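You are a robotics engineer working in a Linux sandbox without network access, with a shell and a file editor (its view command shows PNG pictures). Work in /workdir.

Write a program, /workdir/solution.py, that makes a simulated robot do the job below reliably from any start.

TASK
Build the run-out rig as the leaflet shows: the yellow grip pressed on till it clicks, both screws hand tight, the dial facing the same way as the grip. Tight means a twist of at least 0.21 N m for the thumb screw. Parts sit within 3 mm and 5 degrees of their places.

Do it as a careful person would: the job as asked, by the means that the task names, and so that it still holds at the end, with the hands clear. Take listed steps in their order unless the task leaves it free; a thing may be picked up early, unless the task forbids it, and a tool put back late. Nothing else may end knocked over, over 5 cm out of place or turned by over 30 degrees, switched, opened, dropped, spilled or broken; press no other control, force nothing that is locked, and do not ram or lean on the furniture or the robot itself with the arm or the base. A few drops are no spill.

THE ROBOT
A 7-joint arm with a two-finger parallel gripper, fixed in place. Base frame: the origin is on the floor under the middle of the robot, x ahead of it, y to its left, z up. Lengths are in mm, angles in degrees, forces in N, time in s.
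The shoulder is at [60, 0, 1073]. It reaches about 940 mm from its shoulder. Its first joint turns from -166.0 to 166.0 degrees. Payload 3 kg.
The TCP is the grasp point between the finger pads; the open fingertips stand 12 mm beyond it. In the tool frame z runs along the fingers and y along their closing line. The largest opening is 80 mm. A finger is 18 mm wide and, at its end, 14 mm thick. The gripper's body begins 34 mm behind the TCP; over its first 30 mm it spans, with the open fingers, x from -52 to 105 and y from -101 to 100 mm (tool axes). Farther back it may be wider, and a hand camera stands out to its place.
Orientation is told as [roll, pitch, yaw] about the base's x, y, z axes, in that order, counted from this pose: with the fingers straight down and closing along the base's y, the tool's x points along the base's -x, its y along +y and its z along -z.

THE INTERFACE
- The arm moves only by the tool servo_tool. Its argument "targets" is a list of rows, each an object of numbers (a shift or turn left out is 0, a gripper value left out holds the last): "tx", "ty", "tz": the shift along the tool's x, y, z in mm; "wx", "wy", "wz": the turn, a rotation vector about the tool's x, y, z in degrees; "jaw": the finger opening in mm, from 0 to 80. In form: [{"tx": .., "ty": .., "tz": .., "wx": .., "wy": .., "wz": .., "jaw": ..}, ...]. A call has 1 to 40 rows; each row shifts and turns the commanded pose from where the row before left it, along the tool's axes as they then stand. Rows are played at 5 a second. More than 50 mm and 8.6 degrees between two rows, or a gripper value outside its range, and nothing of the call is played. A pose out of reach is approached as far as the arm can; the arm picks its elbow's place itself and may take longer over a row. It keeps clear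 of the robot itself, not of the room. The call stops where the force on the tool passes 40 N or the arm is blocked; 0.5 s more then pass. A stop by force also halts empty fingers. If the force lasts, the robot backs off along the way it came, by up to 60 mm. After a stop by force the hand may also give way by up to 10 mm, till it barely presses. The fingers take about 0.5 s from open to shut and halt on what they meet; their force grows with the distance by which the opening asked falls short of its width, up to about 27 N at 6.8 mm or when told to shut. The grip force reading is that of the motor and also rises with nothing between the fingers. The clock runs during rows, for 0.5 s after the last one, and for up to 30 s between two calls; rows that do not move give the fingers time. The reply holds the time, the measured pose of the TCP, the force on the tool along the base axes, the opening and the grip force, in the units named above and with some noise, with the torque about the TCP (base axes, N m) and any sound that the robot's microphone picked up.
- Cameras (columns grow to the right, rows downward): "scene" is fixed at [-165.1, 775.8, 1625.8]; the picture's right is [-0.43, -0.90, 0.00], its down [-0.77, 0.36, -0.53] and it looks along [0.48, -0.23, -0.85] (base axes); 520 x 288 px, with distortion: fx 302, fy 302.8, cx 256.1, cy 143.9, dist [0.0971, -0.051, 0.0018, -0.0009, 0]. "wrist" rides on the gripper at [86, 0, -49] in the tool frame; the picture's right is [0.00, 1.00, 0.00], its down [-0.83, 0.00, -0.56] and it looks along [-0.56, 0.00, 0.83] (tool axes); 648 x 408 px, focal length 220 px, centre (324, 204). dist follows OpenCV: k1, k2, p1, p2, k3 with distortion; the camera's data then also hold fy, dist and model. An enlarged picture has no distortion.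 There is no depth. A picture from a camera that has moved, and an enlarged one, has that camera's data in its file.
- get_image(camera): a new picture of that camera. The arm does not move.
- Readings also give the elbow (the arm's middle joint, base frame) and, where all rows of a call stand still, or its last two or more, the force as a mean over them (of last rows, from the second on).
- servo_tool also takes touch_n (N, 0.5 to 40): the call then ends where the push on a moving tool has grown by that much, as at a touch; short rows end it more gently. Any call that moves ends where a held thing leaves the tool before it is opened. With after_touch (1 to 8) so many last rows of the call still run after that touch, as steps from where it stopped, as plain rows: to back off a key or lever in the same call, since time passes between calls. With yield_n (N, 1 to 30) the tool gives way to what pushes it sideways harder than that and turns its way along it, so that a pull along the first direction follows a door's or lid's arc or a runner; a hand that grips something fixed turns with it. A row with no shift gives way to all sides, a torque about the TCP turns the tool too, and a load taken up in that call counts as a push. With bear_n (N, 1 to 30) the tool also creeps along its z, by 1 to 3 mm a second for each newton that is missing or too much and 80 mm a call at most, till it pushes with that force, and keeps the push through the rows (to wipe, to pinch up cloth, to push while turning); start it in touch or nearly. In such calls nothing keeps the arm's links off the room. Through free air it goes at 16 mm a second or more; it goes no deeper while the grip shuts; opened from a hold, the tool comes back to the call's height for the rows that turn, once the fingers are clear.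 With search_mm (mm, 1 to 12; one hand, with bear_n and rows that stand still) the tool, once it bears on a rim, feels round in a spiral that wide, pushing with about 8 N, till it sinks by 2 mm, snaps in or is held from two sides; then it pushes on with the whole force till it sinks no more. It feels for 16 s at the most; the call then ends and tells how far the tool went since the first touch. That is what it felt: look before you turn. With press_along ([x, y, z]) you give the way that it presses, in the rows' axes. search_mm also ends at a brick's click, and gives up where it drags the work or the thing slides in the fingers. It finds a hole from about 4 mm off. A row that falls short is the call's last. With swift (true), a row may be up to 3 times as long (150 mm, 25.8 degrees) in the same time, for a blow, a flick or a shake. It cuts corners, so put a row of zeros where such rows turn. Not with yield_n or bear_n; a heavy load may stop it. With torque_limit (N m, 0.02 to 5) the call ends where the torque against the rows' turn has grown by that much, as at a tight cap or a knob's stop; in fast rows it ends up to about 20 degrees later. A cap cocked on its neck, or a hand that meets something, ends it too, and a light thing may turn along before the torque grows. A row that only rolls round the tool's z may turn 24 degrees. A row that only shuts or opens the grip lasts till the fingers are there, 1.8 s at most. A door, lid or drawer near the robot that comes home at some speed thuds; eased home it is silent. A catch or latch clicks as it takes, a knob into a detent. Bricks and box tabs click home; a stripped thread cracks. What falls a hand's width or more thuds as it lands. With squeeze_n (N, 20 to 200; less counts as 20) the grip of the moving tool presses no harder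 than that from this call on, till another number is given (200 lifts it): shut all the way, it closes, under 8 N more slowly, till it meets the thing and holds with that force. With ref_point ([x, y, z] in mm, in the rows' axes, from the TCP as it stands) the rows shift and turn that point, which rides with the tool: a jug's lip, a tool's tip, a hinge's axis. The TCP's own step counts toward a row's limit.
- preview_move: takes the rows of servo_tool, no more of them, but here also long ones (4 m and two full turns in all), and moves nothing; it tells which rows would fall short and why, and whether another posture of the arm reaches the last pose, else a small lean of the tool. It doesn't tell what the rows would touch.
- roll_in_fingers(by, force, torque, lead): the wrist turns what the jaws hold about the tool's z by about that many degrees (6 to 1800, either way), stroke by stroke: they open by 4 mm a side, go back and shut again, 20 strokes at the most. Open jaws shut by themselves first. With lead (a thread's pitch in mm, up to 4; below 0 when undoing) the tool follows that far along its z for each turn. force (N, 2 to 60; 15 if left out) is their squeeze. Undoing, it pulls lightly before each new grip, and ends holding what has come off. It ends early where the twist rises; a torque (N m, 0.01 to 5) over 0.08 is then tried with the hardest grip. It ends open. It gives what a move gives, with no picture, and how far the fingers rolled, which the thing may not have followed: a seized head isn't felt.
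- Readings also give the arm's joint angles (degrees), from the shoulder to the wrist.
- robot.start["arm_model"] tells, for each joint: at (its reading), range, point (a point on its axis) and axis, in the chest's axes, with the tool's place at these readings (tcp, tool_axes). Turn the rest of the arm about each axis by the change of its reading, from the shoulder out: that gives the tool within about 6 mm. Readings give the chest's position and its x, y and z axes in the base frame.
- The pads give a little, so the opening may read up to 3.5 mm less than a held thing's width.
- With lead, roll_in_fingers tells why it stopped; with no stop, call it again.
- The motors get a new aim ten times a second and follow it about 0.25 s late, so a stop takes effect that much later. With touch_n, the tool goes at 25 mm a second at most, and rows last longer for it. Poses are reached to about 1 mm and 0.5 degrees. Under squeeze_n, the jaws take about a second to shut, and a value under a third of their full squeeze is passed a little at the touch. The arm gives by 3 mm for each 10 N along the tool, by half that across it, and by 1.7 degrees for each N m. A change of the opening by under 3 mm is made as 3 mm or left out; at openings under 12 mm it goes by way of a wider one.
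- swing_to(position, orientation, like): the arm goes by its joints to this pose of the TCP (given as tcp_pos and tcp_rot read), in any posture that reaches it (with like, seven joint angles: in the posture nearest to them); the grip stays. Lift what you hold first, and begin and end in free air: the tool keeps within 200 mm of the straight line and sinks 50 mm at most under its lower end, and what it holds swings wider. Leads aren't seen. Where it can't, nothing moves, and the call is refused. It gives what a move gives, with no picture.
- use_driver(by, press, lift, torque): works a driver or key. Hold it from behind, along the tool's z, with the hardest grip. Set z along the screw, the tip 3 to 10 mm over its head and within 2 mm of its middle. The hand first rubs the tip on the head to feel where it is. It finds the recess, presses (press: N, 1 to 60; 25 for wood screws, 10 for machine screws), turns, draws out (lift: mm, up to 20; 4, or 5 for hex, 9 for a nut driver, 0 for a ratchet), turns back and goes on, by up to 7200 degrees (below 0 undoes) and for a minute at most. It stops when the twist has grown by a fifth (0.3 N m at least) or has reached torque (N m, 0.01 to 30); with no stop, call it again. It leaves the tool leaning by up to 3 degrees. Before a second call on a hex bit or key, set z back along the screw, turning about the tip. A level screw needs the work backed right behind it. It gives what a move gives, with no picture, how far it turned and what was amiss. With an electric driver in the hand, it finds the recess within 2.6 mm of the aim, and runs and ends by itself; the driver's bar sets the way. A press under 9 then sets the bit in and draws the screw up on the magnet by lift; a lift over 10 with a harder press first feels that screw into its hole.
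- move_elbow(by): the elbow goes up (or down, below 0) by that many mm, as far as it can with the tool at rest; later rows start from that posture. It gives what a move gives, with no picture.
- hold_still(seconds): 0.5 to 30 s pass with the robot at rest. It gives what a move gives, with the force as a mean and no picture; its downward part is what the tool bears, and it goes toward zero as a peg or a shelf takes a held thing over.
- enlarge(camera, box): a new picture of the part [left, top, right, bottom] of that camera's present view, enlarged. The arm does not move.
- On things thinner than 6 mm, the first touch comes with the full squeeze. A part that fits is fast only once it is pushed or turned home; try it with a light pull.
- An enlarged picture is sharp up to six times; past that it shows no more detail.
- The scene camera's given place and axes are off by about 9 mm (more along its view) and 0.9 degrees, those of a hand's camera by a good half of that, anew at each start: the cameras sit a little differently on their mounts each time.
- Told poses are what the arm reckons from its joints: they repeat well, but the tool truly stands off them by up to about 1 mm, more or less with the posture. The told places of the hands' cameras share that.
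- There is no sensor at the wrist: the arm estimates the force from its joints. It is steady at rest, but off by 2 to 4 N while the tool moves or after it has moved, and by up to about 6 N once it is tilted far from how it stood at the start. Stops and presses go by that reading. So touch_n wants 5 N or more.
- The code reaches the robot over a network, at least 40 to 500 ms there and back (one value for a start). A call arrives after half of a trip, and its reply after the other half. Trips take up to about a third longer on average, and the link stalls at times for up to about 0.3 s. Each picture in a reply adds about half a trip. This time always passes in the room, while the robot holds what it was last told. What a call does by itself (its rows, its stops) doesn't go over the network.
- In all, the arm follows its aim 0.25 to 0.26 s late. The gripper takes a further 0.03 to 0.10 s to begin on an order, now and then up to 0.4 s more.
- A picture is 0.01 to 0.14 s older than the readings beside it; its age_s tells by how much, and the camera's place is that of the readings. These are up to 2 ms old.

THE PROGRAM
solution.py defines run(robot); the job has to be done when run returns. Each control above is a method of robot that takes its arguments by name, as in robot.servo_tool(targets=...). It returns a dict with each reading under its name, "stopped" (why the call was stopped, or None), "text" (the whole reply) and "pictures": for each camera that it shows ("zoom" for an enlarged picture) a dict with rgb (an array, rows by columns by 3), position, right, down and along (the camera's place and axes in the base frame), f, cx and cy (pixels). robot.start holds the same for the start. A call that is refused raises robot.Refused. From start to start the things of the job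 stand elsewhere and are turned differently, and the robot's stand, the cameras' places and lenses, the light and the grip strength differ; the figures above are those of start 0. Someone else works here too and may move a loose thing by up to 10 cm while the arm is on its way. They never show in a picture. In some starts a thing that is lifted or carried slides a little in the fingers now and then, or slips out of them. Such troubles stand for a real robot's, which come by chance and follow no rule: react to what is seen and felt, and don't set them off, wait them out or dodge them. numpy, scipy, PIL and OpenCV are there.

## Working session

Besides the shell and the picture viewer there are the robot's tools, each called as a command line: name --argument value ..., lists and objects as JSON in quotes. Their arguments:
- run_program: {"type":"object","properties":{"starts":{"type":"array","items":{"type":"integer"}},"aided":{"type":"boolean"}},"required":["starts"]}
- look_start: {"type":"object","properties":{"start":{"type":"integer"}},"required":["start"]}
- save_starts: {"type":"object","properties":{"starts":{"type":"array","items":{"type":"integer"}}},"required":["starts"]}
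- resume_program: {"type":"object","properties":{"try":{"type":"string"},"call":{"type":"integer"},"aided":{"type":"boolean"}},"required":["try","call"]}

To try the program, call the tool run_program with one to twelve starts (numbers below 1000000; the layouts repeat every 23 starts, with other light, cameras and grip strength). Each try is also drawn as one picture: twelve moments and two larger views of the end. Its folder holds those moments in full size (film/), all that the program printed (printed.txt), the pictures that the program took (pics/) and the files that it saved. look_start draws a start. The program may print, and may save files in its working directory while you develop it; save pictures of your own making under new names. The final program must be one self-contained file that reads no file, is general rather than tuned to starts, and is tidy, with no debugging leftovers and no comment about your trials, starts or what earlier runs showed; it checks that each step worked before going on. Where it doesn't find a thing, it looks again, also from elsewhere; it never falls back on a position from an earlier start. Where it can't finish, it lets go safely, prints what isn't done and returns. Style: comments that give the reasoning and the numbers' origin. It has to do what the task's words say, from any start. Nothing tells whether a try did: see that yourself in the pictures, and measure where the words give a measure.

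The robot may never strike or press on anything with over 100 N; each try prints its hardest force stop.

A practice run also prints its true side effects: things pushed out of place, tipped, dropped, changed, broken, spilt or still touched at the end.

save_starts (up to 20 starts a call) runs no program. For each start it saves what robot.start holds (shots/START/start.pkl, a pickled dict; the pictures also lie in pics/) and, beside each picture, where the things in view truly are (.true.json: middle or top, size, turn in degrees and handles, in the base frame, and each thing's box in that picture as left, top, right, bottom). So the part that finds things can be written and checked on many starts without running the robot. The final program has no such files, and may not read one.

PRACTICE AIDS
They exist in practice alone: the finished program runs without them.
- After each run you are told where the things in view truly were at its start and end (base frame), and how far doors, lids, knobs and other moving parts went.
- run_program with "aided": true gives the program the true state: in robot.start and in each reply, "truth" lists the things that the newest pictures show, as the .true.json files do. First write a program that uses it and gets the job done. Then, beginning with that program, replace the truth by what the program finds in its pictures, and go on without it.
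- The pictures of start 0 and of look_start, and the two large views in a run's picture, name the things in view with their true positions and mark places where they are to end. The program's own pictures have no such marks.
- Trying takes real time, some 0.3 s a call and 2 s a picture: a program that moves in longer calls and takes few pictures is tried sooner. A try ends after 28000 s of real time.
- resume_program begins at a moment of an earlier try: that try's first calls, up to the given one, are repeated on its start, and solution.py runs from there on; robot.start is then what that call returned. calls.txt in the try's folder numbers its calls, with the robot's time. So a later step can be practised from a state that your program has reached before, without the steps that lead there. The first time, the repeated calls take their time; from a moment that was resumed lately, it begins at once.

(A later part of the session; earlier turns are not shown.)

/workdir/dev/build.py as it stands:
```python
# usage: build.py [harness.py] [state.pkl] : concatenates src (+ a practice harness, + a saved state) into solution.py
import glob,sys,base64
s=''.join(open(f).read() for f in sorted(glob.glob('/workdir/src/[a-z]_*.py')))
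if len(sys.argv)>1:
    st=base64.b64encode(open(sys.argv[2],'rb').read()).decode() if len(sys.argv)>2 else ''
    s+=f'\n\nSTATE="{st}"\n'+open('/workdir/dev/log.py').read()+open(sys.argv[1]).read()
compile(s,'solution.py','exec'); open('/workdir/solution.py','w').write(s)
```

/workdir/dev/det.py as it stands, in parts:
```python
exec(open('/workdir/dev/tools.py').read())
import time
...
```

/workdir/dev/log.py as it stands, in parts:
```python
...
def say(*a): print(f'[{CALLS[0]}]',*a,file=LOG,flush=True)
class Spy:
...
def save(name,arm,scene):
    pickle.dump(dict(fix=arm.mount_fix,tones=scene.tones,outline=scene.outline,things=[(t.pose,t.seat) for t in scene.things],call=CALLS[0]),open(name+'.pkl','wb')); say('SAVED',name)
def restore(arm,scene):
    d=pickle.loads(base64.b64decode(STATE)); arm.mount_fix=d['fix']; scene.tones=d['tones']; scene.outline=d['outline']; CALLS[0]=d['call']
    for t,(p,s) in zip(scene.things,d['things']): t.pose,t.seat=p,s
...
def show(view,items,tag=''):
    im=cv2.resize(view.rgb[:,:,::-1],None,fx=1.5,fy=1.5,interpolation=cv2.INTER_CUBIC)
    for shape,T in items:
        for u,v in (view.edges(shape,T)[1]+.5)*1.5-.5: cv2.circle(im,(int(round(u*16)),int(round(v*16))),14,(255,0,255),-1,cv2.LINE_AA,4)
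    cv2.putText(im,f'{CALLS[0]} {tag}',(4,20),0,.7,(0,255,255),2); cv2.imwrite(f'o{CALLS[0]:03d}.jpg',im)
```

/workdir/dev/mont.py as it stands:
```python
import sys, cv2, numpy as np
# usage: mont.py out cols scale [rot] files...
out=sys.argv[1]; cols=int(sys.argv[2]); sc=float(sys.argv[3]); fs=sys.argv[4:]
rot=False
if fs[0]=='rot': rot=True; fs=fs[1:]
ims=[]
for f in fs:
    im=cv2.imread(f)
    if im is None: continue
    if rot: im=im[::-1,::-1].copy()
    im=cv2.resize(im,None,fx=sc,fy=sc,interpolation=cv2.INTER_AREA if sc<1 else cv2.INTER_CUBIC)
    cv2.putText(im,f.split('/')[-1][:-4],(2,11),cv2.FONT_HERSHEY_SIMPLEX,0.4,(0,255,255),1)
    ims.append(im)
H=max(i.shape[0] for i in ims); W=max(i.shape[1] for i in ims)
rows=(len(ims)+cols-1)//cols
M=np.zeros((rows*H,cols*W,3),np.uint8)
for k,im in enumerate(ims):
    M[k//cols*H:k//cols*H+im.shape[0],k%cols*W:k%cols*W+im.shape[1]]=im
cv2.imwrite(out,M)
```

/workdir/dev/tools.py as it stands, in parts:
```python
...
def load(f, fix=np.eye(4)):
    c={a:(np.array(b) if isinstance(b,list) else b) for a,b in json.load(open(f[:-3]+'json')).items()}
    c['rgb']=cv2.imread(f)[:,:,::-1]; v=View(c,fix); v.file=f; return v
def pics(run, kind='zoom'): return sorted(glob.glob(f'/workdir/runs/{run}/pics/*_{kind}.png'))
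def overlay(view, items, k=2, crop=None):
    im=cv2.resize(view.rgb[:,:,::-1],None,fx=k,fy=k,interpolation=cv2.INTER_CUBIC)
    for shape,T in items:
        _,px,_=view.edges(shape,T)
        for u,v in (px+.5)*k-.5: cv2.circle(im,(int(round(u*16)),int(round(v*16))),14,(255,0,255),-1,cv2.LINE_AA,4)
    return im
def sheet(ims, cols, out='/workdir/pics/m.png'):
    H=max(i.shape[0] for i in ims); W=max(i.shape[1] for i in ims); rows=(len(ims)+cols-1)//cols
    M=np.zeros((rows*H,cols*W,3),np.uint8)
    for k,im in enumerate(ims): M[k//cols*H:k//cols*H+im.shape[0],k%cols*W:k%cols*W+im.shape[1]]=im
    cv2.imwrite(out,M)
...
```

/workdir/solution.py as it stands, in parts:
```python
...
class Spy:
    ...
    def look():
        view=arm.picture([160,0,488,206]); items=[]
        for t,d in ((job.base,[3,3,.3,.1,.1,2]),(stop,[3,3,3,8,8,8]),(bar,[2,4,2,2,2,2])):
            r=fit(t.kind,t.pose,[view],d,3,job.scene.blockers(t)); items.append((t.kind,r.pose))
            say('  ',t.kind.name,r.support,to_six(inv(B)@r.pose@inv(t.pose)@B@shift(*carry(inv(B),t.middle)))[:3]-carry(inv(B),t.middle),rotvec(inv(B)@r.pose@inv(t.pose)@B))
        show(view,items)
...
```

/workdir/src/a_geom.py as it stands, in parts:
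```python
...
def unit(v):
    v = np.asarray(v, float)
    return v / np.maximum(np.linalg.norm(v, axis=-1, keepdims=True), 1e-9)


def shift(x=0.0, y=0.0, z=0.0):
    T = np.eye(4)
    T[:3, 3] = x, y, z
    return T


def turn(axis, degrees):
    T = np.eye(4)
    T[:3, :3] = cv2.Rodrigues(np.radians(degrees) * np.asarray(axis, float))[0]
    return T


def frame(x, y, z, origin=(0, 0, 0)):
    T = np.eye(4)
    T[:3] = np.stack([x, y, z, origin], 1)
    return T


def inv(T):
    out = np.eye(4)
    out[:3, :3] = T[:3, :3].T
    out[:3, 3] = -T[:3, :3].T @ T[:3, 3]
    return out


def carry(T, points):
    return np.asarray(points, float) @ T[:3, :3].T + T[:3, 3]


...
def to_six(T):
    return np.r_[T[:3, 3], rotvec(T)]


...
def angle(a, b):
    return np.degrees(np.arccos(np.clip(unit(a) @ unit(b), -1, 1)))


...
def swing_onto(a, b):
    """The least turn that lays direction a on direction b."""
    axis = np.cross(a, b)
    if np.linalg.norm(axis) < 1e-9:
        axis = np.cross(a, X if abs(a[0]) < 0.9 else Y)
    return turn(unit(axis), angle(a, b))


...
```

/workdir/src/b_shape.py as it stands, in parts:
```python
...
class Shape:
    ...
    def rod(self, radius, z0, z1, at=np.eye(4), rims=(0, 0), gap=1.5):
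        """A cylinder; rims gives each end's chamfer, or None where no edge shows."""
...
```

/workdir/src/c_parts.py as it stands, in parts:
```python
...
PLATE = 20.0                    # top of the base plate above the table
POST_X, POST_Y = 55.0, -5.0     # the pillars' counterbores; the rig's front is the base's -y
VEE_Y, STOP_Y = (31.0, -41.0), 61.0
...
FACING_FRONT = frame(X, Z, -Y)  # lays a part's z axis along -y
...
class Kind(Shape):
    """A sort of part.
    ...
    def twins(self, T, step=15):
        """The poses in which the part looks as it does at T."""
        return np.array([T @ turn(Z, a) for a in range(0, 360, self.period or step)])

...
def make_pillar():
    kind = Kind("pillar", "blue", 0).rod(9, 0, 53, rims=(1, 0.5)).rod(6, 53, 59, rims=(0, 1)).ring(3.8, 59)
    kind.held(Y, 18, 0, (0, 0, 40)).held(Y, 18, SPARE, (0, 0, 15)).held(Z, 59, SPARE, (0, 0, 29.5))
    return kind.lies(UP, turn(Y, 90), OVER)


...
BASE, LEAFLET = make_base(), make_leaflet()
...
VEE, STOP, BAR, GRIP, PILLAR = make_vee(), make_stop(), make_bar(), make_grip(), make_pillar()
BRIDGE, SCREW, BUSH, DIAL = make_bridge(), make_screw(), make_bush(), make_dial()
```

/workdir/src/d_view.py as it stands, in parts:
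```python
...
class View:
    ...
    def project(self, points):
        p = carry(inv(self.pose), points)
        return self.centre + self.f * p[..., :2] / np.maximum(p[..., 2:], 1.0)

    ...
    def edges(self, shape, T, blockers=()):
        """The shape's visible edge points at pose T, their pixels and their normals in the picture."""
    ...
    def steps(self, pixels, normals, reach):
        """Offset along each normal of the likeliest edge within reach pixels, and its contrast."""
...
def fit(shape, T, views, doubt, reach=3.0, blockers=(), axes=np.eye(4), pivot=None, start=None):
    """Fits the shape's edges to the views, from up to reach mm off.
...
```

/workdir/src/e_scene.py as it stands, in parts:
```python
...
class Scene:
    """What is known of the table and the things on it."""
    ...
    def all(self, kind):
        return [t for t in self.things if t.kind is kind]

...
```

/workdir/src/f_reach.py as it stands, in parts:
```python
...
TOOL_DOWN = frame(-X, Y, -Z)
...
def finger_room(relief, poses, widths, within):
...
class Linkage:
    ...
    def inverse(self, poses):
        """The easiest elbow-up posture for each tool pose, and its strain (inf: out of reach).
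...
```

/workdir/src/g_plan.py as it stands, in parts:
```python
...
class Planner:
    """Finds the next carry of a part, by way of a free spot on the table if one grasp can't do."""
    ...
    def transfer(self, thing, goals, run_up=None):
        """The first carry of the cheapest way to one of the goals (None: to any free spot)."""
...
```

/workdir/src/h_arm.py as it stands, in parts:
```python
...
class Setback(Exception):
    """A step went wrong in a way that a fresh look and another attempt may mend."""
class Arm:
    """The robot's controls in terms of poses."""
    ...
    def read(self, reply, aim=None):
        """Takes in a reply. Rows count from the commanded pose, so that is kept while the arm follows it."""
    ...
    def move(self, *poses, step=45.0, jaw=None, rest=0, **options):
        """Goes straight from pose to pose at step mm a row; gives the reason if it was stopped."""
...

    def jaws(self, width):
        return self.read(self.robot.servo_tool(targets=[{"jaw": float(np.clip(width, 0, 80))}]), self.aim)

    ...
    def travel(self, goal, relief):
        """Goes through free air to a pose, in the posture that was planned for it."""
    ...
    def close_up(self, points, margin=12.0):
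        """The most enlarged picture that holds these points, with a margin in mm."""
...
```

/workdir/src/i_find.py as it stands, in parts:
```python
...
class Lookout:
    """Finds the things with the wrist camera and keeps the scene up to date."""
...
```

```bash
cd /workdir
python3 - <<'EOF'
import re
s=open('src/c_parts.py').read()
s=s.replace('rod(9, 0, 53, rims=(1, 0.5)).rod(6, 53, 59, rims=(0, 1))','rod(9, 0, 52, rims=(1, 0.5)).rod(6, 52, 59, rims=(0, 1))')
open('src/c_parts.py','w').write(s)
s=open('src/h_arm.py').read()
s=s.replace('''    def jaws(self, width):''','''    def home_in(self, goal, way, marks, tip=(0, 0, 0)):
        """Nears the goal along a direction, halting at each of the marks (mm short of it).

        The joints stick, so the tool lags up to 2 mm aside. That changes little along a straight
        line, and is steered out at a tip in the tool frame. Gives the pose to aim for from here on.
        """
        aim = goal
        for mark in marks:
            if self.move(shift(*-mark * way) @ aim, step=8, touch_n=10):
                raise Setback("the hand met something")
            miss = carry(self.pose, tip) - carry(goal, tip)
            aim = shift(*-0.6 * (miss - way * (miss @ way))) @ aim
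        return aim

    def jaws(self, width):''')
open('src/h_arm.py','w').write(s)
EOF
cat > src/j_job.py <<'EOF'


# ---------------------------------------------------------------- the job

BAR_AXIS = PLATE + 18 + 6 * np.sqrt(2)      # a 12 mm bar in a square notch
BAR_BUTT = STOP_Y - 8
PILLAR_FOOT = PLATE - 6
BRIDGE_TOP = PILLAR_FOOT + 52 + 12

# The leaflet's steps: part, its pose on the base, and how far it goes in after the first touch.
STEPS = [(VEE, shift(0, VEE_Y[0], PLATE), 9), (VEE, shift(0, VEE_Y[1], PLATE), 9),
         (STOP, shift(0, STOP_Y, PLATE), 9),
         (BAR, shift(0, BAR_BUTT - 1.2, BAR_AXIS) @ FACING_FRONT, 18),
         (GRIP, shift(0, BAR_BUTT - 134, BAR_AXIS) @ FACING_FRONT, 14),
         (PILLAR, shift(POST_X, POST_Y, PILLAR_FOOT), 6), (PILLAR, shift(-POST_X, POST_Y, PILLAR_FOOT), 6),
         (BRIDGE, shift(0, POST_Y, BRIDGE_TOP - 12), 7),
         (SCREW, shift(POST_X, POST_Y, PILLAR_FOOT), 59), (SCREW, shift(-POST_X, POST_Y, PILLAR_FOOT), 59),
         (BUSH, shift(0, POST_Y, BRIDGE_TOP - 11), 11),
         (DIAL, shift(0, POST_Y, BRIDGE_TOP + 12 - 37), 37)]


class Job:
    def __init__(self, robot):
        self.arm, self.scene = Arm(robot), Scene()
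        self.look, self.planner = Lookout(self.arm, self.scene), Planner(self.arm.linkage, self.scene)
        self.base = self.scene.all(BASE)[0]

    def pick(self, thing, plan_for):
        """Takes the thing up with the grasp that plan_for chooses; gives that plan."""
        arm, kind = self.arm, thing.kind
        for _ in range(5):
            plan = plan_for()
            if plan is None:
                raise Setback(f"no grasp reaches the {kind.name}")
            hover, relief = shift(z=70) @ plan.start @ plan.grasp, self.look.relief()
            arm.jaws(80 if finger_room(relief, hover[None], 80, 8)[0] > 10 else plan.openings[0])
            arm.travel(hover, relief)
            view = arm.close_up(carry(thing.pose, kind.corners), 25)
            result = fit(kind, plan.start, [view], [3, 3, 0.5, 0.3, 0.3, 5], 3, self.scene.blockers(thing))
            show(view, [(kind, result.pose)], f'pick {result.support:.2f}'); say('pick', kind.name, 'cost', plan.cost, 'tilt', angle(hover[:3,2],-Z), 'final', plan.final, 'open', plan.openings, 'support', result.support, to_six(inv(plan.start) @ result.pose))
            if result.support > 0.5:
                thing.pose = plan.start = result.pose
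                break
        tool = plan.start @ plan.grasp
        arm.jaws(plan.openings[0])
        arm.move(arm.home_in(tool, -Z, (40, 25, 15)), step=8, touch_n=10)
        arm.jaws(0)
        say('gripped', arm.width, arm.reply['grasp_force'], to_six(inv(tool) @ arm.pose))
        if abs(arm.width - plan.width + 1) > 3.5:
            raise Setback(f"the {kind.name} is not between the fingers")
        held = inv(arm.pose) @ plan.start
        held[1, 3] -= carry(held, plan.grasp[:3, 3])[1]       # the fingers centre it
        arm.load, thing.pose = (kind, held), None
        arm.move(shift(z=45) @ arm.aim, step=8)
        return plan

    def measure_load(self):
        """Measures how the part sits in the fingers."""
        arm, (kind, held) = self.arm, self.arm.load
        view = arm.close_up(carry(arm.pose @ held, kind.corners), 6)
        result = fit(kind, arm.pose @ held, [view], [2, 0.4, 2, 1, 4, 1], 2.5, axes=arm.pose, pivot=arm.pose[:3, 3])
        show(view, [(kind, result.pose)], f'held {result.support:.2f}'); say('held', kind.name, result.support, to_six(inv(arm.pose) @ result.pose @ inv(held)), np.sqrt(np.diag(np.linalg.inv(result.information))).round(2).tolist())
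        arm.load = kind, inv(arm.pose) @ result.pose

    def measure_base(self):
        arm, base = self.arm, self.base
        view = arm.close_up(carry(base.pose, BASE.corners))
        blockers = self.scene.blockers(base) + ([(arm.load[0], arm.pose @ arm.load[1])] if arm.load else [])
        result = fit(BASE, base.pose, [view], [1, 1, 0.4, 0.1, 0.1, 0.5], 2, blockers)
        show(view, [(BASE, result.pose)], f'base {result.support:.2f}'); say('base', result.support, result.count, to_six(inv(base.pose) @ result.pose))
        bridge=self.scene.all(BRIDGE)[0]
        if bridge.seat is not None:
            P=result.pose@STEPS[7][1]; view = arm.close_up(carry(P, BRIDGE.corners))
            r = fit(BRIDGE, P, [view], [1, 1, 0.5, 0.3, 0.3, 0.5], 2, [b for b in blockers if b[0] is not BRIDGE])
            show(view, [(BRIDGE, r.pose)], f'bridge {r.support:.2f}'); say('bridge', r.support, r.count, to_six(inv(P) @ r.pose))
        return result.pose

    def tool_for(self, goal):
        """The tool pose that puts the held part at the goal, with the least turn."""
        kind, held = self.arm.load
        now = self.arm.pose @ held
        if kind.period:
            return goal @ inv(held)
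        aligned = swing_onto(now[:3, 2], goal[:3, 2]) @ now
        aligned[:3, 3] = goal[:3, 3]
        return aligned @ inv(held)

    def set_in(self, thing, plan, depth):
        arm, kind = self.arm, thing.kind
        way = self.base.pose[:3, 1] if kind is GRIP and plan.final else -Z
        seat = inv(self.base.pose) @ plan.goal
        arm.travel(shift(*(-(depth + 22) * way + 10 * Z)) @ plan.goal @ inv(arm.load[1]), self.look.relief())
        self.measure_load()
        goal = self.measure_base() @ seat if plan.final else plan.goal
        tool = self.tool_for(goal); tip=arm.load[1][:3, 3]
        aim = arm.home_in(tool, way, depth + np.array([17, 12, 8, 5, 2.5]), tip)
        say('before', carry(arm.pose,tip)-carry(tool,tip), to_six(inv(tool) @ arm.pose)[3:])
        self.measure_load()
        arm.move(shift(*(1.5 * way)) @ aim, step=3, touch_n=10)
        say('gap', (tool - arm.pose)[:3, 3] @ way, to_six(inv(tool) @ arm.pose))
        self.measure_load()
        thing.pose = goal

    def let_go(self, plan):
        arm = self.arm
        arm.jaws(plan.openings[1])
        arm.load = None
        arm.move(shift(z=70) @ arm.aim, step=12)

    def check(self, thing):
        arm, kind = self.arm, thing.kind
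        arm.jaws(80)
        view = arm.close_up(carry(thing.pose, kind.corners), 15)
        result = fit(kind, thing.pose, [view], [2, 2, 2, 3, 3, 3], 2.5, self.scene.blockers(thing))
        show(view, [(kind, result.pose)], f'check {result.support:.2f}'); say('check', result.support, to_six(inv(thing.pose) @ result.pose))

    def step(self, kind, seat, depth):
        thing = next(t for t in self.scene.all(kind) if t.seat is None)
        goals = kind.twins(self.base.pose @ seat)
        run_up = -20 * self.base.pose[:3, 1] if kind is GRIP else None
        while thing.seat is None:
            plan = self.pick(thing, lambda: self.planner.transfer(thing, goals, run_up))
            self.set_in(thing, plan, depth if plan.final else 0)
            self.let_go(plan)
            self.check(thing)
            if plan.final:
                thing.seat = seat
        return thing
EOF
cat > dev/h1.py <<'EOF'
def run(robot):
    job=Job(Spy(robot)); restore(job.arm,job.scene); arm=job.arm
    thing=job.step(*STEPS[8]); save('step8',job.arm,job.scene)
    poses=np.array([shift(*carry(thing.pose,(0,0,85)))@turn(Z,a)@TOOL_DOWN for a in range(0,360,15)])
    q,strain=arm.linkage.inverse(poses); tool=poses[(strain+np.abs(q[:,6]+45)/50).argmin()]
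    arm.travel(shift(z=50)@tool,job.look.relief()); job.check(thing); arm.jaws(44)
    arm.move(arm.home_in(tool,-Z,(30,20,12)),step=8,touch_n=10); say('at',to_six(inv(tool)@arm.pose),arm.joints)
    save('preroll',job.arm,job.scene)
    for k in range(3):
        r=arm.robot.roll_in_fingers(by=720,lead=1,torque=0.3); arm.read(r); say(r['text'],list(r)); say('at',to_six(inv(tool)@arm.pose),arm.joints)
        view=arm.close_up(carry(thing.pose,SCREW.corners),15); show(view,[(SCREW,thing.pose)])
        if r['stopped']: break
    arm.jaws(44); arm.move(shift(z=60)@arm.aim,step=12); job.check(thing)
    save('tight',job.arm,job.scene)
EOF
python3 dev/build.py dev/h1.py runs/016_start5/step7.pkl
```

```text
(no output)
```

resume_program --try "016_start5" --call 172

```text
start 5: the program ran to its end; ended at 351 s after 42 calls; force stops 0; side effects: rig screw1 on the floor; picture: runs/017_start5/film.png
truly, at the start (base frame, mm): rig base middle [500.0, 183.0, 754.0], turned 178.0 degrees; vee block middle [510.0, 384.0, 756.0], turned 168.0 degrees; vee block middle [572.0, 341.0, 756.0], turned 80.0 degrees; end stop middle [741.0, 254.0, 759.0], turned 128.0 degrees; test bar middle [722.0, 491.0, 818.0], turned -108.0 degrees; bridge pillar middle [592.0, 468.0, 769.0], turned -16.0 degrees; bridge pillar middle [489.0, 532.0, 769.0], turned -44.0 degrees; gauge bridge middle [450.0, -157.0, 746.0], turned -75.0 degrees; brass bush middle [372.0, 460.0, 751.0], turned 28.0 degrees; dial gauge middle [676.0, 148.0, 750.0], turned -66.0 degrees; turning grip middle [668.0, 233.0, 749.0], turned 168.0 degrees; thumb screw middle [473.0, 13.0, 749.0], turned 28.0 degrees; thumb screw middle [580.0, -278.0, 749.0], turned -97.0 degrees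; pillar block middle [700.0, 420.0, 755.0], turned -108.0 degrees
truly, at the end (base frame, mm): rig base middle [500.0, 183.0, 754.0], turned 178.0 degrees; vee block middle [499.0, 152.0, 776.0], turned 178.0 degrees; vee block middle [502.0, 224.0, 776.0], turned 177.0 degrees; end stop middle [497.0, 122.0, 779.0], turned 178.0 degrees; test bar middle [501.0, 207.0, 786.0], turned -3.0 degrees; bridge pillar middle [555.0, 185.0, 783.0], turned 10.0 degrees; bridge pillar middle [445.0, 190.0, 783.0], turned -153.0 degrees; gauge bridge middle [500.0, 188.0, 812.0], turned 178.0 degrees; dial gauge middle [676.0, 148.0, 750.0], turned -66.0 degrees; turning grip middle [504.0, 277.0, 786.0], turned 178.0 degrees; thumb screw middle [473.0, 13.0, 749.0], turned 28.0 degrees; thumb screw middle [232.0, 311.0, 9.0], turned -160.0 degrees; pillar block middle [699.0, 420.0, 755.0], turned -108.0 degrees; dial block middle [637.0, -115.0, 761.0], turned -90.0 degrees
```

```bash
cd /workdir; cut -c1-330 runs/017_start5/log.txt; python3 dev/mont.py pics/m.png 4 0.42 runs/017_start5/o*.jpg
```

```text
[173]     servo_tool 1 {} t 291.7 p [501.7, 187.3, 888.5] F [1.9, 0.0, -1.2] w 79.7 mean force: [1.81, -0.07, -1.1]
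[174]     servo_tool 19 {} t 296.2 p [622.4, -279.0, 829.1] F [1.0, 1.4, 0.3] w 79.7 
[175] pick thumb screw cost 4.406079513162816 tilt 9.624765598473067 final True open [np.float64(47.0), np.float64(47.0)] support 0.75808245 [-0.2 -0.2 -1.1 -0.   0.   0. ]
[176]     servo_tool 1 {} t 297.4 p [622.5, -278.6, 829.2] F [1.0, 1.2, 0.2] w 46.7 mean force: [1.01, 1.23, 0.14]
[176]       lag [-1.5  1.2 -1.2 -0.   0.2 -0.3] q [ -1.  40. -27. 101.  17.  52. -36.]
[177]     servo_tool 4 {'touch_n': 10} t 299.2 p [621.9, -279.4, 799.3] F [0.4, 1.1, 0.7] w 46.7 
[177]       lag [-2.   0.5 -1.3 -0.1  0.2 -0.3] q [ -2.  44. -26. 100.  18.  50. -36.]
[178]     servo_tool 2 {'touch_n': 10} t 300.4 p [620.1, -279.5, 783.7] F [1.6, 2.5, 0.9] w 46.7 
[178]       lag [-1.6  0.7 -0.7 -0.1  0.2 -0.3] q [ -3.  45. -25. 100.  19.  48. -36.]
[179]     servo_tool 2 {'touch_n': 10} t 301.4 p [620.3, -279.5, 774.0] F [-0.1, 2.0, 1.4] w 46.7 
[179]       lag [-2.   1.  -1.  -0.1  0.2 -0.3] q [ -3.  46. -25. 100.  19.  48. -36.]
[180]     servo_tool 2 {'touch_n': 10} t 302.6 p [619.8, -279.8, 759.5] F [1.1, 0.1, 1.3] w 46.7 
[180]       lag [-1.8  0.9 -1.5 -0.1  0.2 -0.3] q [ -4.  48. -24.  99.  20.  46. -37.]
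[181]     servo_tool 1 {} t 303.5 p [619.7, -279.9, 759.5] F [1.1, -0.1, 1.2] w 26.9 mean force: [1.09, -0.13, 1.19]
[181]       lag [-1.7  0.8 -1.5  0.   0.2 -0.3] q [ -4.  48. -24.  99.  20.  46. -37.]
[181] gripped 26.9 36.2 [ 0.2  0.  -1.2  0.   0.2 -0.3]
[182]     servo_tool 6 {} t 305.3 p [619.5, -279.8, 804.7] F [0.8, 0.9, -1.9] w 26.9 
[182]       lag [-1.4  0.9 -1.7 -0.1  0.1 -0.3] q [ -2.  43. -26. 101.  18.  50. -36.]
[183]     servo_tool 40 {} t 314.1 p [492.8, 145.9, 916.2] F [2.1, -3.5, -2.0] w 26.9 
[184]     servo_tool 8 {} t 316.3 p [440.9, 192.4, 931.1] F [1.1, -2.9, -1.9] w 26.9 
[185] held thumb screw 0.796927 [ 0.3 -0.5 -0.5  0.2  1.3  0.3] [0.48, 0.15, 0.47, 0.94, 1.11, 0.34]
[186] base 0.037037037 7 [ 0.2  0.2 -0.   0.  -0.  -0. ]
[187] bridge 0.89388126 257 [ 0.4  0.  -0.5  0.  -0.1 -0.3]
[188]     servo_tool 2 {'touch_n': 10} t 318.0 p [441.6, 192.1, 916.1] F [1.8, -2.4, -0.2] w 26.9 
[189]     servo_tool 1 {'touch_n': 10} t 318.8 p [441.5, 192.1, 911.2] F [1.8, -2.2, -0.9] w 26.9 
[190]     servo_tool 1 {'touch_n': 10} t 319.6 p [441.5, 192.0, 907.5] F [2.0, -2.1, -1.4] w 26.9 
[191]     servo_tool 1 {'touch_n': 10} t 320.4 p [441.5, 191.9, 904.2] F [0.3, -2.4, -0.7] w 26.9 
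[192]     servo_tool 1 {'touch_n': 10} t 321.2 p [442.1, 192.9, 902.1] F [0.1, -3.0, -0.6] w 26.9 
[192] before [ 0.4  0.6 62.7] [-0.1  0.1 -0.5]
[193] held thumb screw 0.777897 [ 0.6 -0.2 -0.5  0.  -0.5  0.3] [0.49, 0.14, 0.5, 0.94, 1.1, 0.34]
[194]     servo_tool 22 {'touch_n': 10} t 322.9 p [442.0, 193.3, 897.8] F [0.5, -2.3, 0.4] w 26.9 stopped in row 4: the force on the tool changed by as much as was asked; the commanded pose now lies on the row's line, as far along as the tool got
[194]       lag [-57.4   0.7 -17.   -0.2  -0.1  -0.3] q [  52.    5.   -6.  158. -111.   66. -197.]
[194] gap 58.40224330979879 [-56.    1.1 -16.7  -0.2  -0.1  -0.3]
[195] held thumb screw 0.80563927 [ 0.6 -0.  -0.5  0.  -0.6 -0. ] [0.51, 0.13, 0.51, 0.94, 1.09, 0.34]
[196]     servo_tool 1 {} t 324.0 p [441.8, 192.7, 897.5] F [1.3, -1.9, -0.9] w 46.9 mean force: [1.0, -1.89, -0.59]|heard: thud
[197]     servo_tool 6 {} t 325.9 p [441.9, 192.3, 967.2] F [1.9, -2.3, -1.0] w 46.9 heard: thud
[198]     servo_tool 1 {} t 326.9 p [441.5, 192.2, 967.5] F [2.0, -2.5, -1.1] w 79.9 mean force: [1.99, -2.39, -1.12]
[199] check 0.0 [0. 0. 0. 0. 0. 0.]
[199] SAVED step8
[200]     servo_tool 40 {} t 335.7 p [445.3, 189.6, 891.1] F [0.2, 0.7, 1.2] w 79.9 
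[201]     servo_tool 2 {} t 336.7 p [444.7, 189.4, 888.8] F [0.2, -0.1, -0.5] w 79.9 
[202]     servo_tool 1 {} t 337.5 p [444.8, 189.5, 889.0] F [0.1, 0.1, -0.6] w 79.9 mean force: [0.14, -0.02, -0.63]
[203] check 0.47230703 [-0.5 -0.4  0.2  0.4  0.3  0. ]
[204]     servo_tool 1 {} t 338.6 p [444.8, 189.5, 888.9] F [0.1, -0.1, -0.6] w 43.9 mean force: [0.13, -0.01, -0.62]
[205]     servo_tool 3 {'touch_n': 10} t 340.1 p [444.9, 190.0, 869.5] F [1.8, -0.3, 0.1] w 43.9 
[206]     servo_tool 2 {'touch_n': 10} t 341.1 p [444.7, 189.7, 859.3] F [-0.3, -0.6, 1.6] w 43.9 
[207]     servo_tool 2 {'touch_n': 10} t 342.0 p [445.2, 189.6, 851.2] F [1.1, -0.2, 1.4] w 43.9 
[208]     servo_tool 2 {'touch_n': 10} t 343.1 p [444.6, 189.5, 839.4] F [-0.1, 0.3, 1.2] w 43.9 
[208] at [ 0.7  0.5 -0.1  0.   0.1 -0. ] [ 23.6   7.9   2.5 150.9  -1.1  21.3 -47.9]
[208] SAVED preroll
[209]     roll_in_fingers 0 {'by': 720, 'lead': 1, 'torque': 0.3} t 346.7 p [444.6, 189.5, 839.5] F [0.0, 0.2, 1.5] w 0.0 mean force: [0.0, 0.34, 1.38]|fingers rolled: 0.0|strokes: 0|stopped: the jaws are shut, and hold nothing
[209] clock: 346.7
tcp_pos: [444.6, 189.5, 839.5]
tcp_rot: [0.0, 0.1, 75.0]
force: [0.0, 0.2, 1.5]
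mean force: [0.0, 0.34, 1.38]
torque: [0.04, -0.08, 0.0]
width: 0.0
grasp_force: 21.1
joint angles: [23.6, 7.9, 2.5, 150.9, -1.1, 21.3, -47.9]
elbow: [173.1, 53.1, 1375.0]
chest position: [0.1, 0.1, 1072.9]
chest axes: [[1.0, 0.0, 0.0], [0.0, 1.0, 0.0], [0.0, 0.0, 1.0]]
fingers rolled: 0.0
strokes: 0
stopped: the jaws are shut, and hold nothing ['stopped', 'text', 'clock', 'tcp_pos', 'tcp_rot', 'force', 'mean force', 'torque', 'width', 'grasp_force', 'joint angles', 'elbow', 'chest position', 'chest axes', 'fingers rolled', 'strokes', 'pictures']
[209] at [ 0.7  0.5 -0.2  0.   0.1 -0. ] [ 23.6   7.9   2.5 150.9  -1.1  21.3 -47.9]
[211]     servo_tool 1 {} t 347.8 p [444.6, 189.5, 839.5] F [0.0, 0.4, 1.3] w 44.0 mean force: [-0.02, 0.3, 1.39]
[212]     servo_tool 6 {} t 349.6 p [444.9, 189.6, 899.0] F [1.1, 0.0, -0.7] w 44.0 
[213]     servo_tool 1 {} t 350.6 p [444.9, 189.4, 899.0] F [1.4, 0.0, -0.8] w 80.0 mean force: [1.35, -0.06, -0.73]
[214] check 0.5155177 [-0.1 -0.5 -0.2 -0.4  0.1  0. ]
[214] SAVED tight
```

View /workdir/pics/m.png

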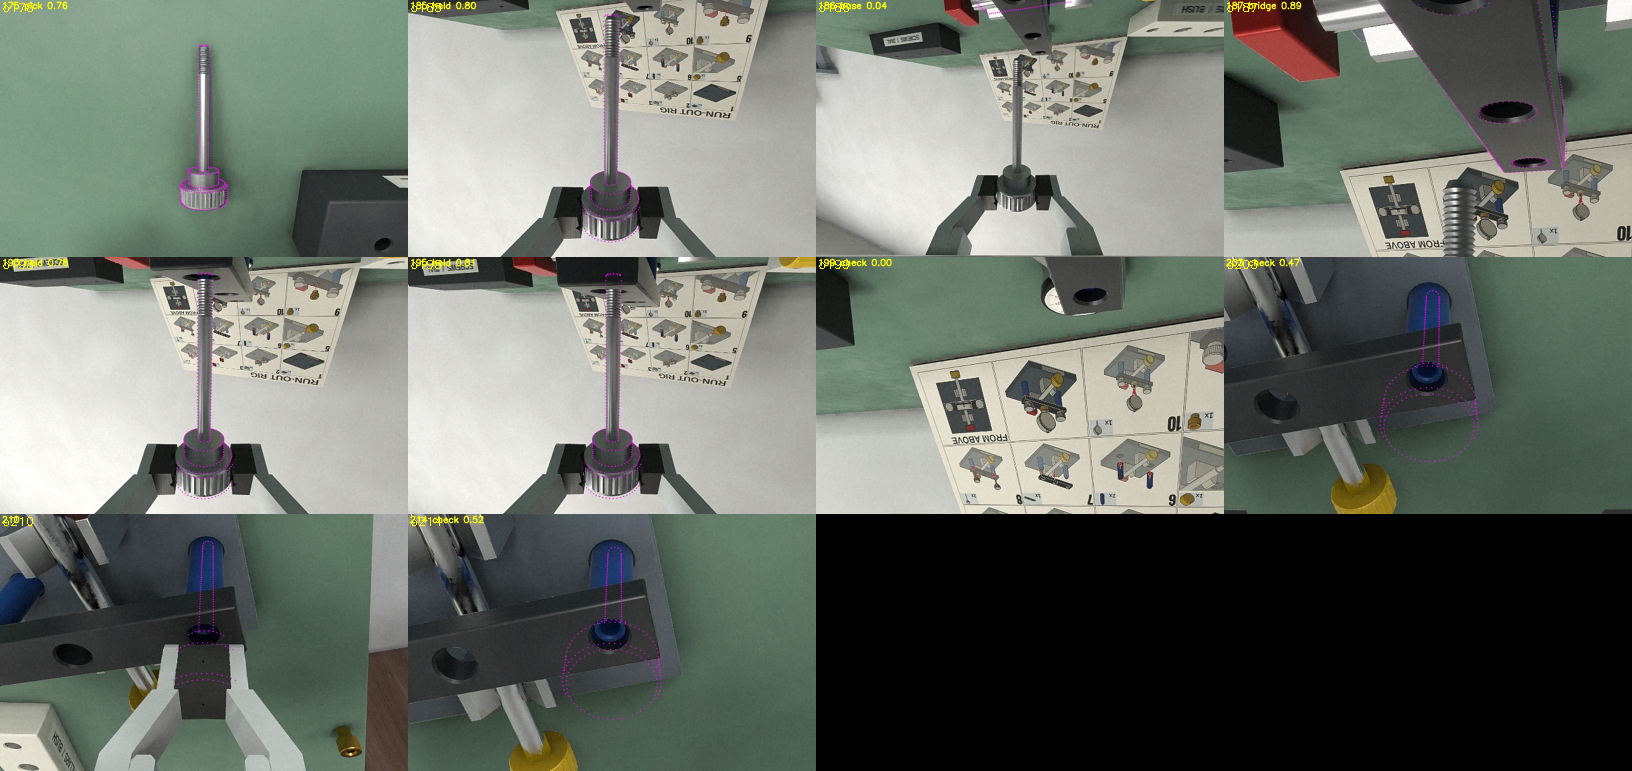

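```bash
cd /workdir; python3 dev/mont.py pics/m.png 2 0.9 runs/017_start5/o175.jpg runs/017_start5/o185.jpg runs/017_start5/o193.jpg runs/017_start5/o214.jpg
```

```text
(no output)
```

View /workdir/pics/m.png

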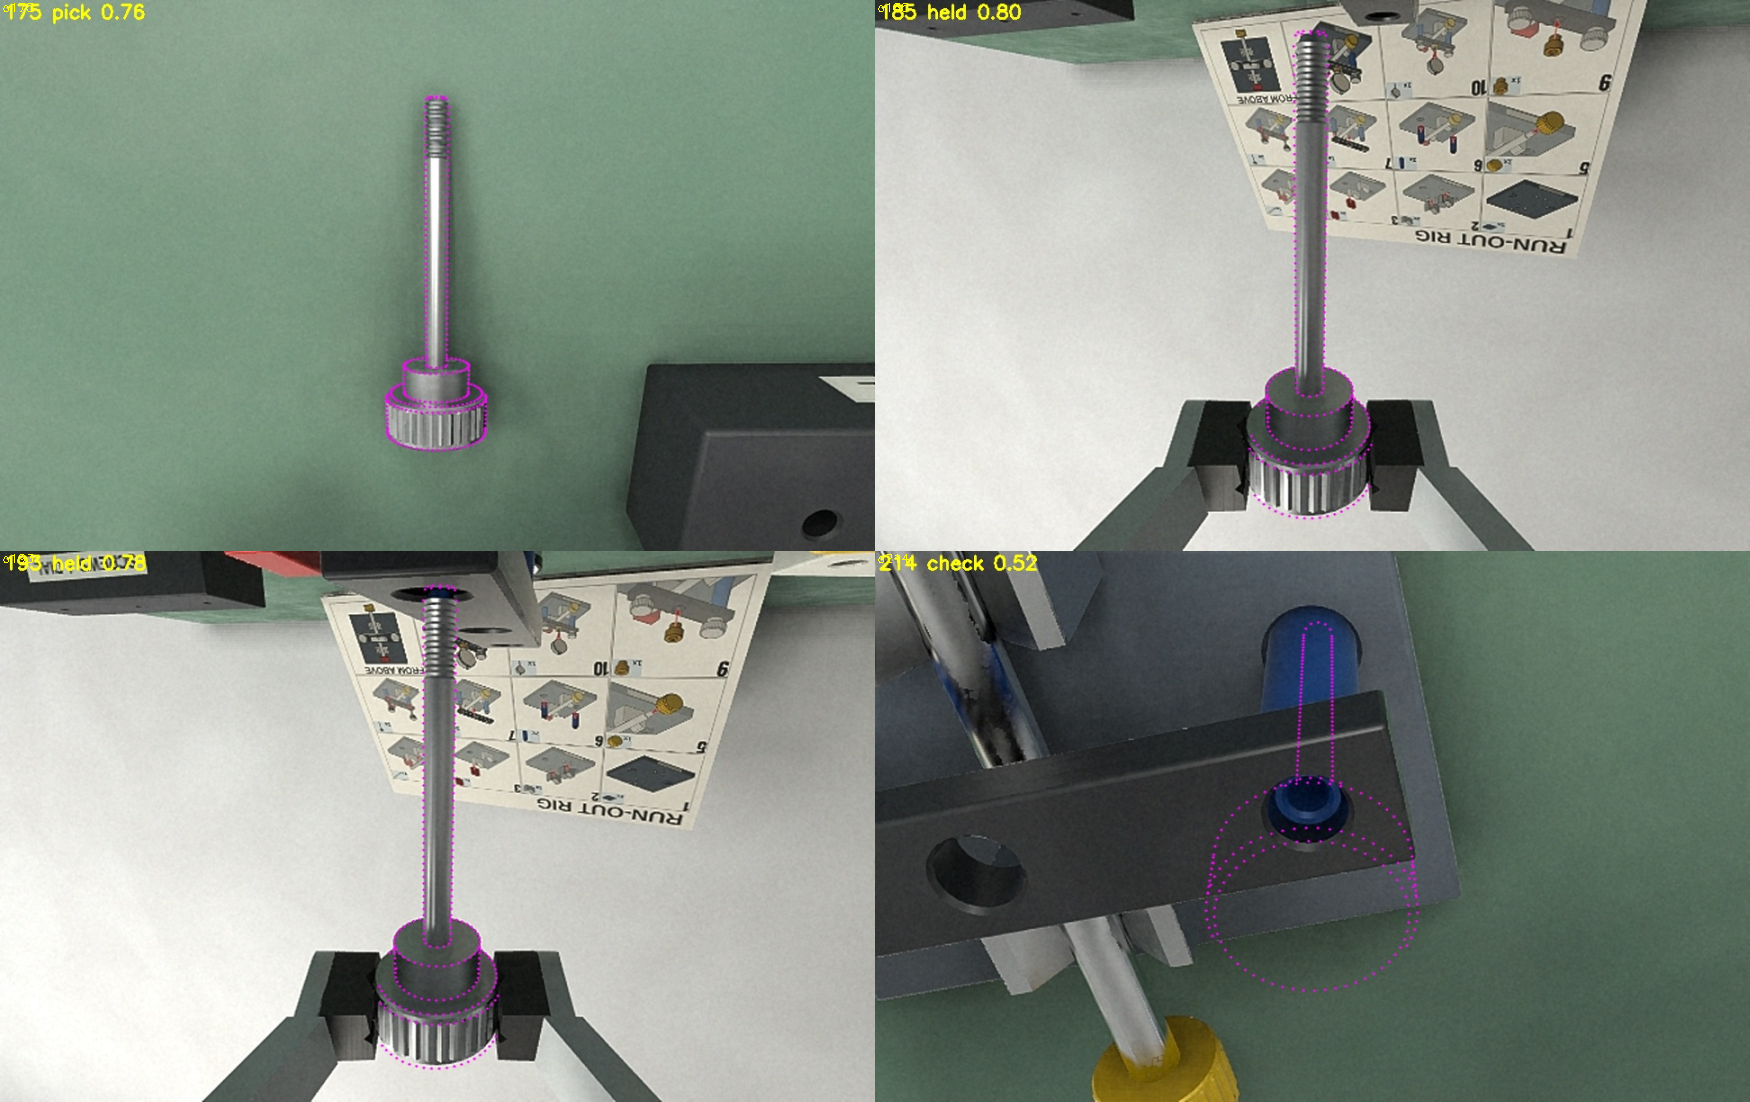

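```bash
cd /workdir; ls runs/017_start5/pics/*.png; cat > /tmp/s.py <<'EOF'
exec(open('/workdir/dev/tools.py').read())
d=pickle.load(open('runs/016_start5/step7.pkl','rb'))
P=pics('017_start5')
print(P)
v0=load(P[0],d['fix']); 
T=d['things'][14][0] if d['things'][14][0][1,3]<-100 else d['things'][15][0]
def variant(rh,z1,z2,z3,rn,rs):
    k=Kind("s","steel",0).rod(rs,0,z1,rims=(0.5,0)).rod(rn,z1,z2); k.rod(rh,z2,z3,rims=(1.2,1.2)); return k
r=fit(SCREW,T,[v0],[3,3,.5,.3,.3,5],3); print(r.support,r.pose)
def resid(kind,T,v):
    pts,px,n=v.edges(kind,T); off,c=v.steps(px,n,5); loc=carry(inv(T),pts); p=carry(inv(v.pose),pts); sc=v.f/p[:,2]
    rad=np.hypot(loc[:,0],loc[:,1]); 
    # signed along outward radial / +z in the image
    dz=v.project(pts+0.1*T[:3,2])-px; dr=v.project(pts+0.1*unit(loc*[1,1,0])@T[:3,:3].T)-px
    az=(dz*n).sum(1)/0.1; ar=(dr*n).sum(1)/0.1
    for key in sorted(set(zip(rad.round(1),loc[:,2].round(1)))):
        m=(rad.round(1)==key[0])&(loc[:,2].round(1)==key[1])&(c>0.012)
        if m.sum()>4:
            s=np.linalg.lstsq(np.c_[ar[m],az[m]],off[m],rcond=None)[0]; print('ring',key,m.sum(),'dr,dz',s)
    for R in (2.9,9.2,14.3):
        m=(np.abs(rad-R)<.01)&(np.abs(az)<.3*sc)&(c>0.012); print('side',R,m.sum(),np.median(off[m]/ar[m]))
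resid(SCREW,r.pose,v0)
v1=load(P[1],d['fix'])
tool=shift(440.9,192.4,931.1)
best=None
for yaw in [0]:
    T1=shift(445,190,740+14+59+22+10); r1=fit(SCREW,T1,[v1],[3,3,3,2,2,.1],4); print(r1.support,r1.pose); resid(SCREW,r1.pose,v1)
sheet([overlay(v1,[(SCREW,r1.pose)],3)[:,700:1250],cv2.resize(v1.rgb[:,:,::-1],None,fx=3,fy=3,interpolation=cv2.INTER_CUBIC)[:,700:1250],cv2.resize(v0.rgb[:,:,::-1],None,fx=3,fy=3,interpolation=cv2.INTER_CUBIC)[:,700:1250]],3)
EOF
python3 /tmp/s.py
```

```text
runs/017_start5/pics/211_zoom.png
runs/017_start5/pics/214_zoom.png
runs/017_start5/pics/225_zoom.png
runs/017_start5/pics/226_zoom.png
runs/017_start5/pics/227_zoom.png
runs/017_start5/pics/233_zoom.png
runs/017_start5/pics/236_zoom.png
runs/017_start5/pics/240_zoom.png
runs/017_start5/pics/244_zoom.png
runs/017_start5/pics/252_zoom.png
runs/017_start5/pics/256_zoom.png
['/workdir/runs/017_start5/pics/211_zoom.png', '/workdir/runs/017_start5/pics/214_zoom.png', '/workdir/runs/017_start5/pics/225_zoom.png', '/workdir/runs/017_start5/pics/226_zoom.png', '/workdir/runs/017_start5/pics/227_zoom.png', '/workdir/runs/017_start5/pics/233_zoom.png', '/workdir/runs/017_start5/pics/236_zoom.png', '/workdir/runs/017_start5/pics/240_zoom.png', '/workdir/runs/017_start5/pics/244_zoom.png', '/workdir/runs/017_start5/pics/252_zoom.png', '/workdir/runs/017_start5/pics/256_zoom.png']
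0.0 [[   0.15    0.01    0.99  537.52]
 [  -0.      1.     -0.01 -279.18]
 [  -0.99    0.      0.15  742.17]
 [   0.      0.      0.      1.  ]]Traceback (most recent call last):
  File "/tmp/s.py", line 22, in <module>
    resid(SCREW,r.pose,v0)
    ~~~~~^^^^^^^^^^^^^^^^^
  File "/tmp/s.py", line 11, in resid
    pts,px,n=v.edges(kind,T); off,c=v.steps(px,n,5); loc=carry(inv(T),pts); p=carry(inv(v.pose),pts); sc=v.f/p[:,2]
                                    ~~~~~~~^^^^^^^^
  File "/workdir/src/d_view.py", line 99, in steps
    profile = profile + cv2.remap(self.tones, at.astype(np.float32), None, cv2.INTER_LINEAR,
                        ~~~~~~~~~^^^^^^^^^^^^^^^^^^^^^^^^^^^^^^^^^^^^^^^^^^^^^^^^^^^^^^^^^^^
                                  borderMode=cv2.BORDER_REPLICATE) / 3
                                  ^^^^^^^^^^^^^^^^^^^^^^^^^^^^^^^^
cv2.error: OpenCV(4.12.0) /io/opencv/modules/imgproc/src/imgwarp.cpp:1703: error: (-215:Assertion failed) !_map1.empty() in function 'remap'
```

View /workdir/pics/m.png

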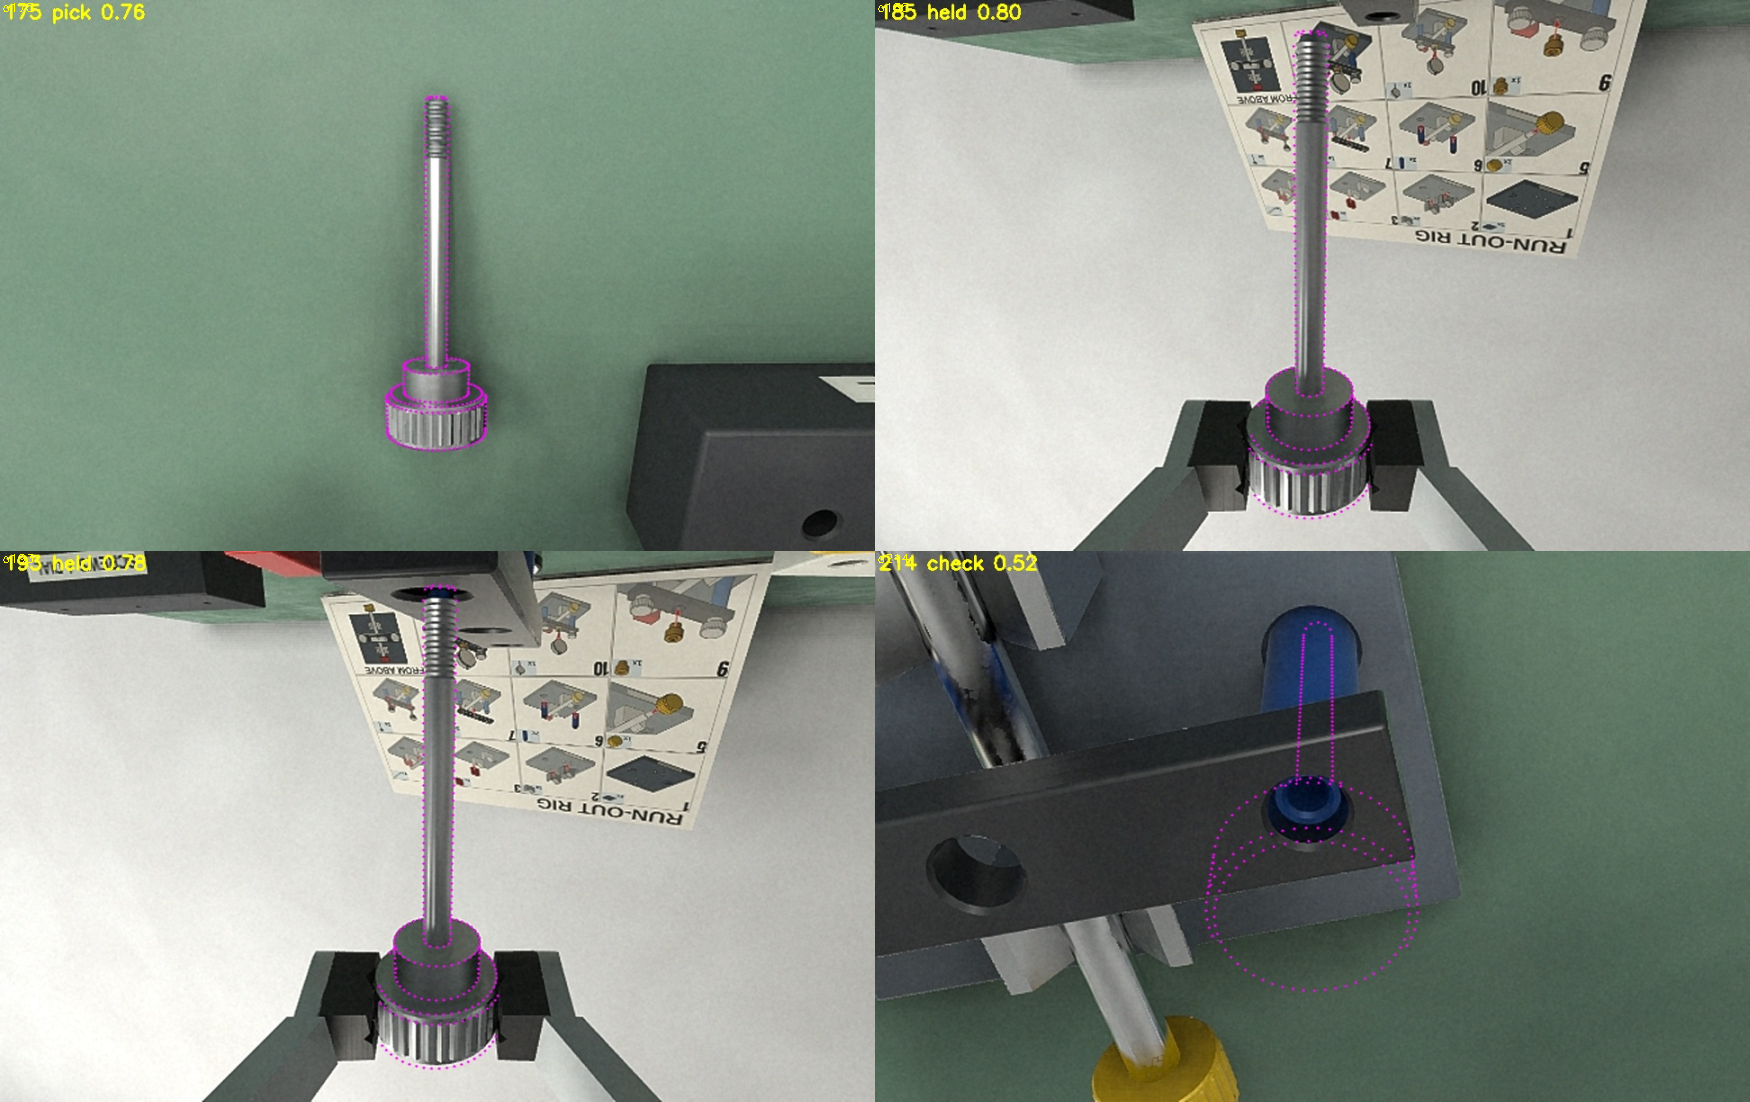

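```bash
cd /workdir; sed -i 's/v0=load(P\[0\]/v0=load(P[1]/; s/v1=load(P\[1\]/v1=load(P[2]/; s/^print(P)//' /tmp/s.py; python3 /tmp/s.py
```

```text
0.764587 [[   0.15    0.01    0.99  536.16]
 [  -0.      1.     -0.01 -278.72]
 [  -0.99    0.      0.15  742.17]
 [   0.      0.      0.      1.  ]]
ring (np.float64(2.4), np.float64(-0.0)) 5 dr,dz [-1.65 -0.47]
ring (np.float64(2.9), np.float64(0.5)) 5 dr,dz [-3.62 -0.99]
ring (np.float64(2.9), np.float64(69.0)) 7 dr,dz [-0.81  0.58]
ring (np.float64(9.2), np.float64(69.0)) 34 dr,dz [ 0.14 -0.15]
ring (np.float64(9.2), np.float64(77.0)) 21 dr,dz [-0.01  0.23]
ring (np.float64(13.1), np.float64(77.0)) 40 dr,dz [0.57 0.2 ]
ring (np.float64(14.3), np.float64(78.2)) 32 dr,dz [ 0.01 -0.25]
ring (np.float64(14.3), np.float64(88.8)) 32 dr,dz [-0.18 -0.1 ]
side 2.9 92 0.06029998505439704
side 9.2 14 0.41789068373353877
side 14.3 22 -0.039868546596262516
0.79882157 [[  1.     0.     0.02 443.59]
 [  0.     1.    -0.02 192.02]
 [ -0.02   0.02   1.   846.65]
 [  0.     0.     0.     1.  ]]
ring (np.float64(2.4), np.float64(0.0)) 6 dr,dz [0.6  0.57]
ring (np.float64(2.9), np.float64(0.5)) 8 dr,dz [0.21 0.1 ]
ring (np.float64(2.9), np.float64(69.0)) 8 dr,dz [-0.12 -0.16]
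ring (np.float64(9.2), np.float64(69.0)) 34 dr,dz [ 0.2 -0.2]
ring (np.float64(9.2), np.float64(77.0)) 21 dr,dz [ 0.3 -0. ]
ring (np.float64(13.1), np.float64(77.0)) 39 dr,dz [0.54 0.01]
ring (np.float64(14.3), np.float64(78.2)) 33 dr,dz [-0.28  0.21]
ring (np.float64(14.3), np.float64(88.8)) 30 dr,dz [-0.24  0.03]
side 2.9 91 0.011819972003691536
side 9.2 22 0.2836960064610077
side 14.3 33 -0.24213007957644428
```

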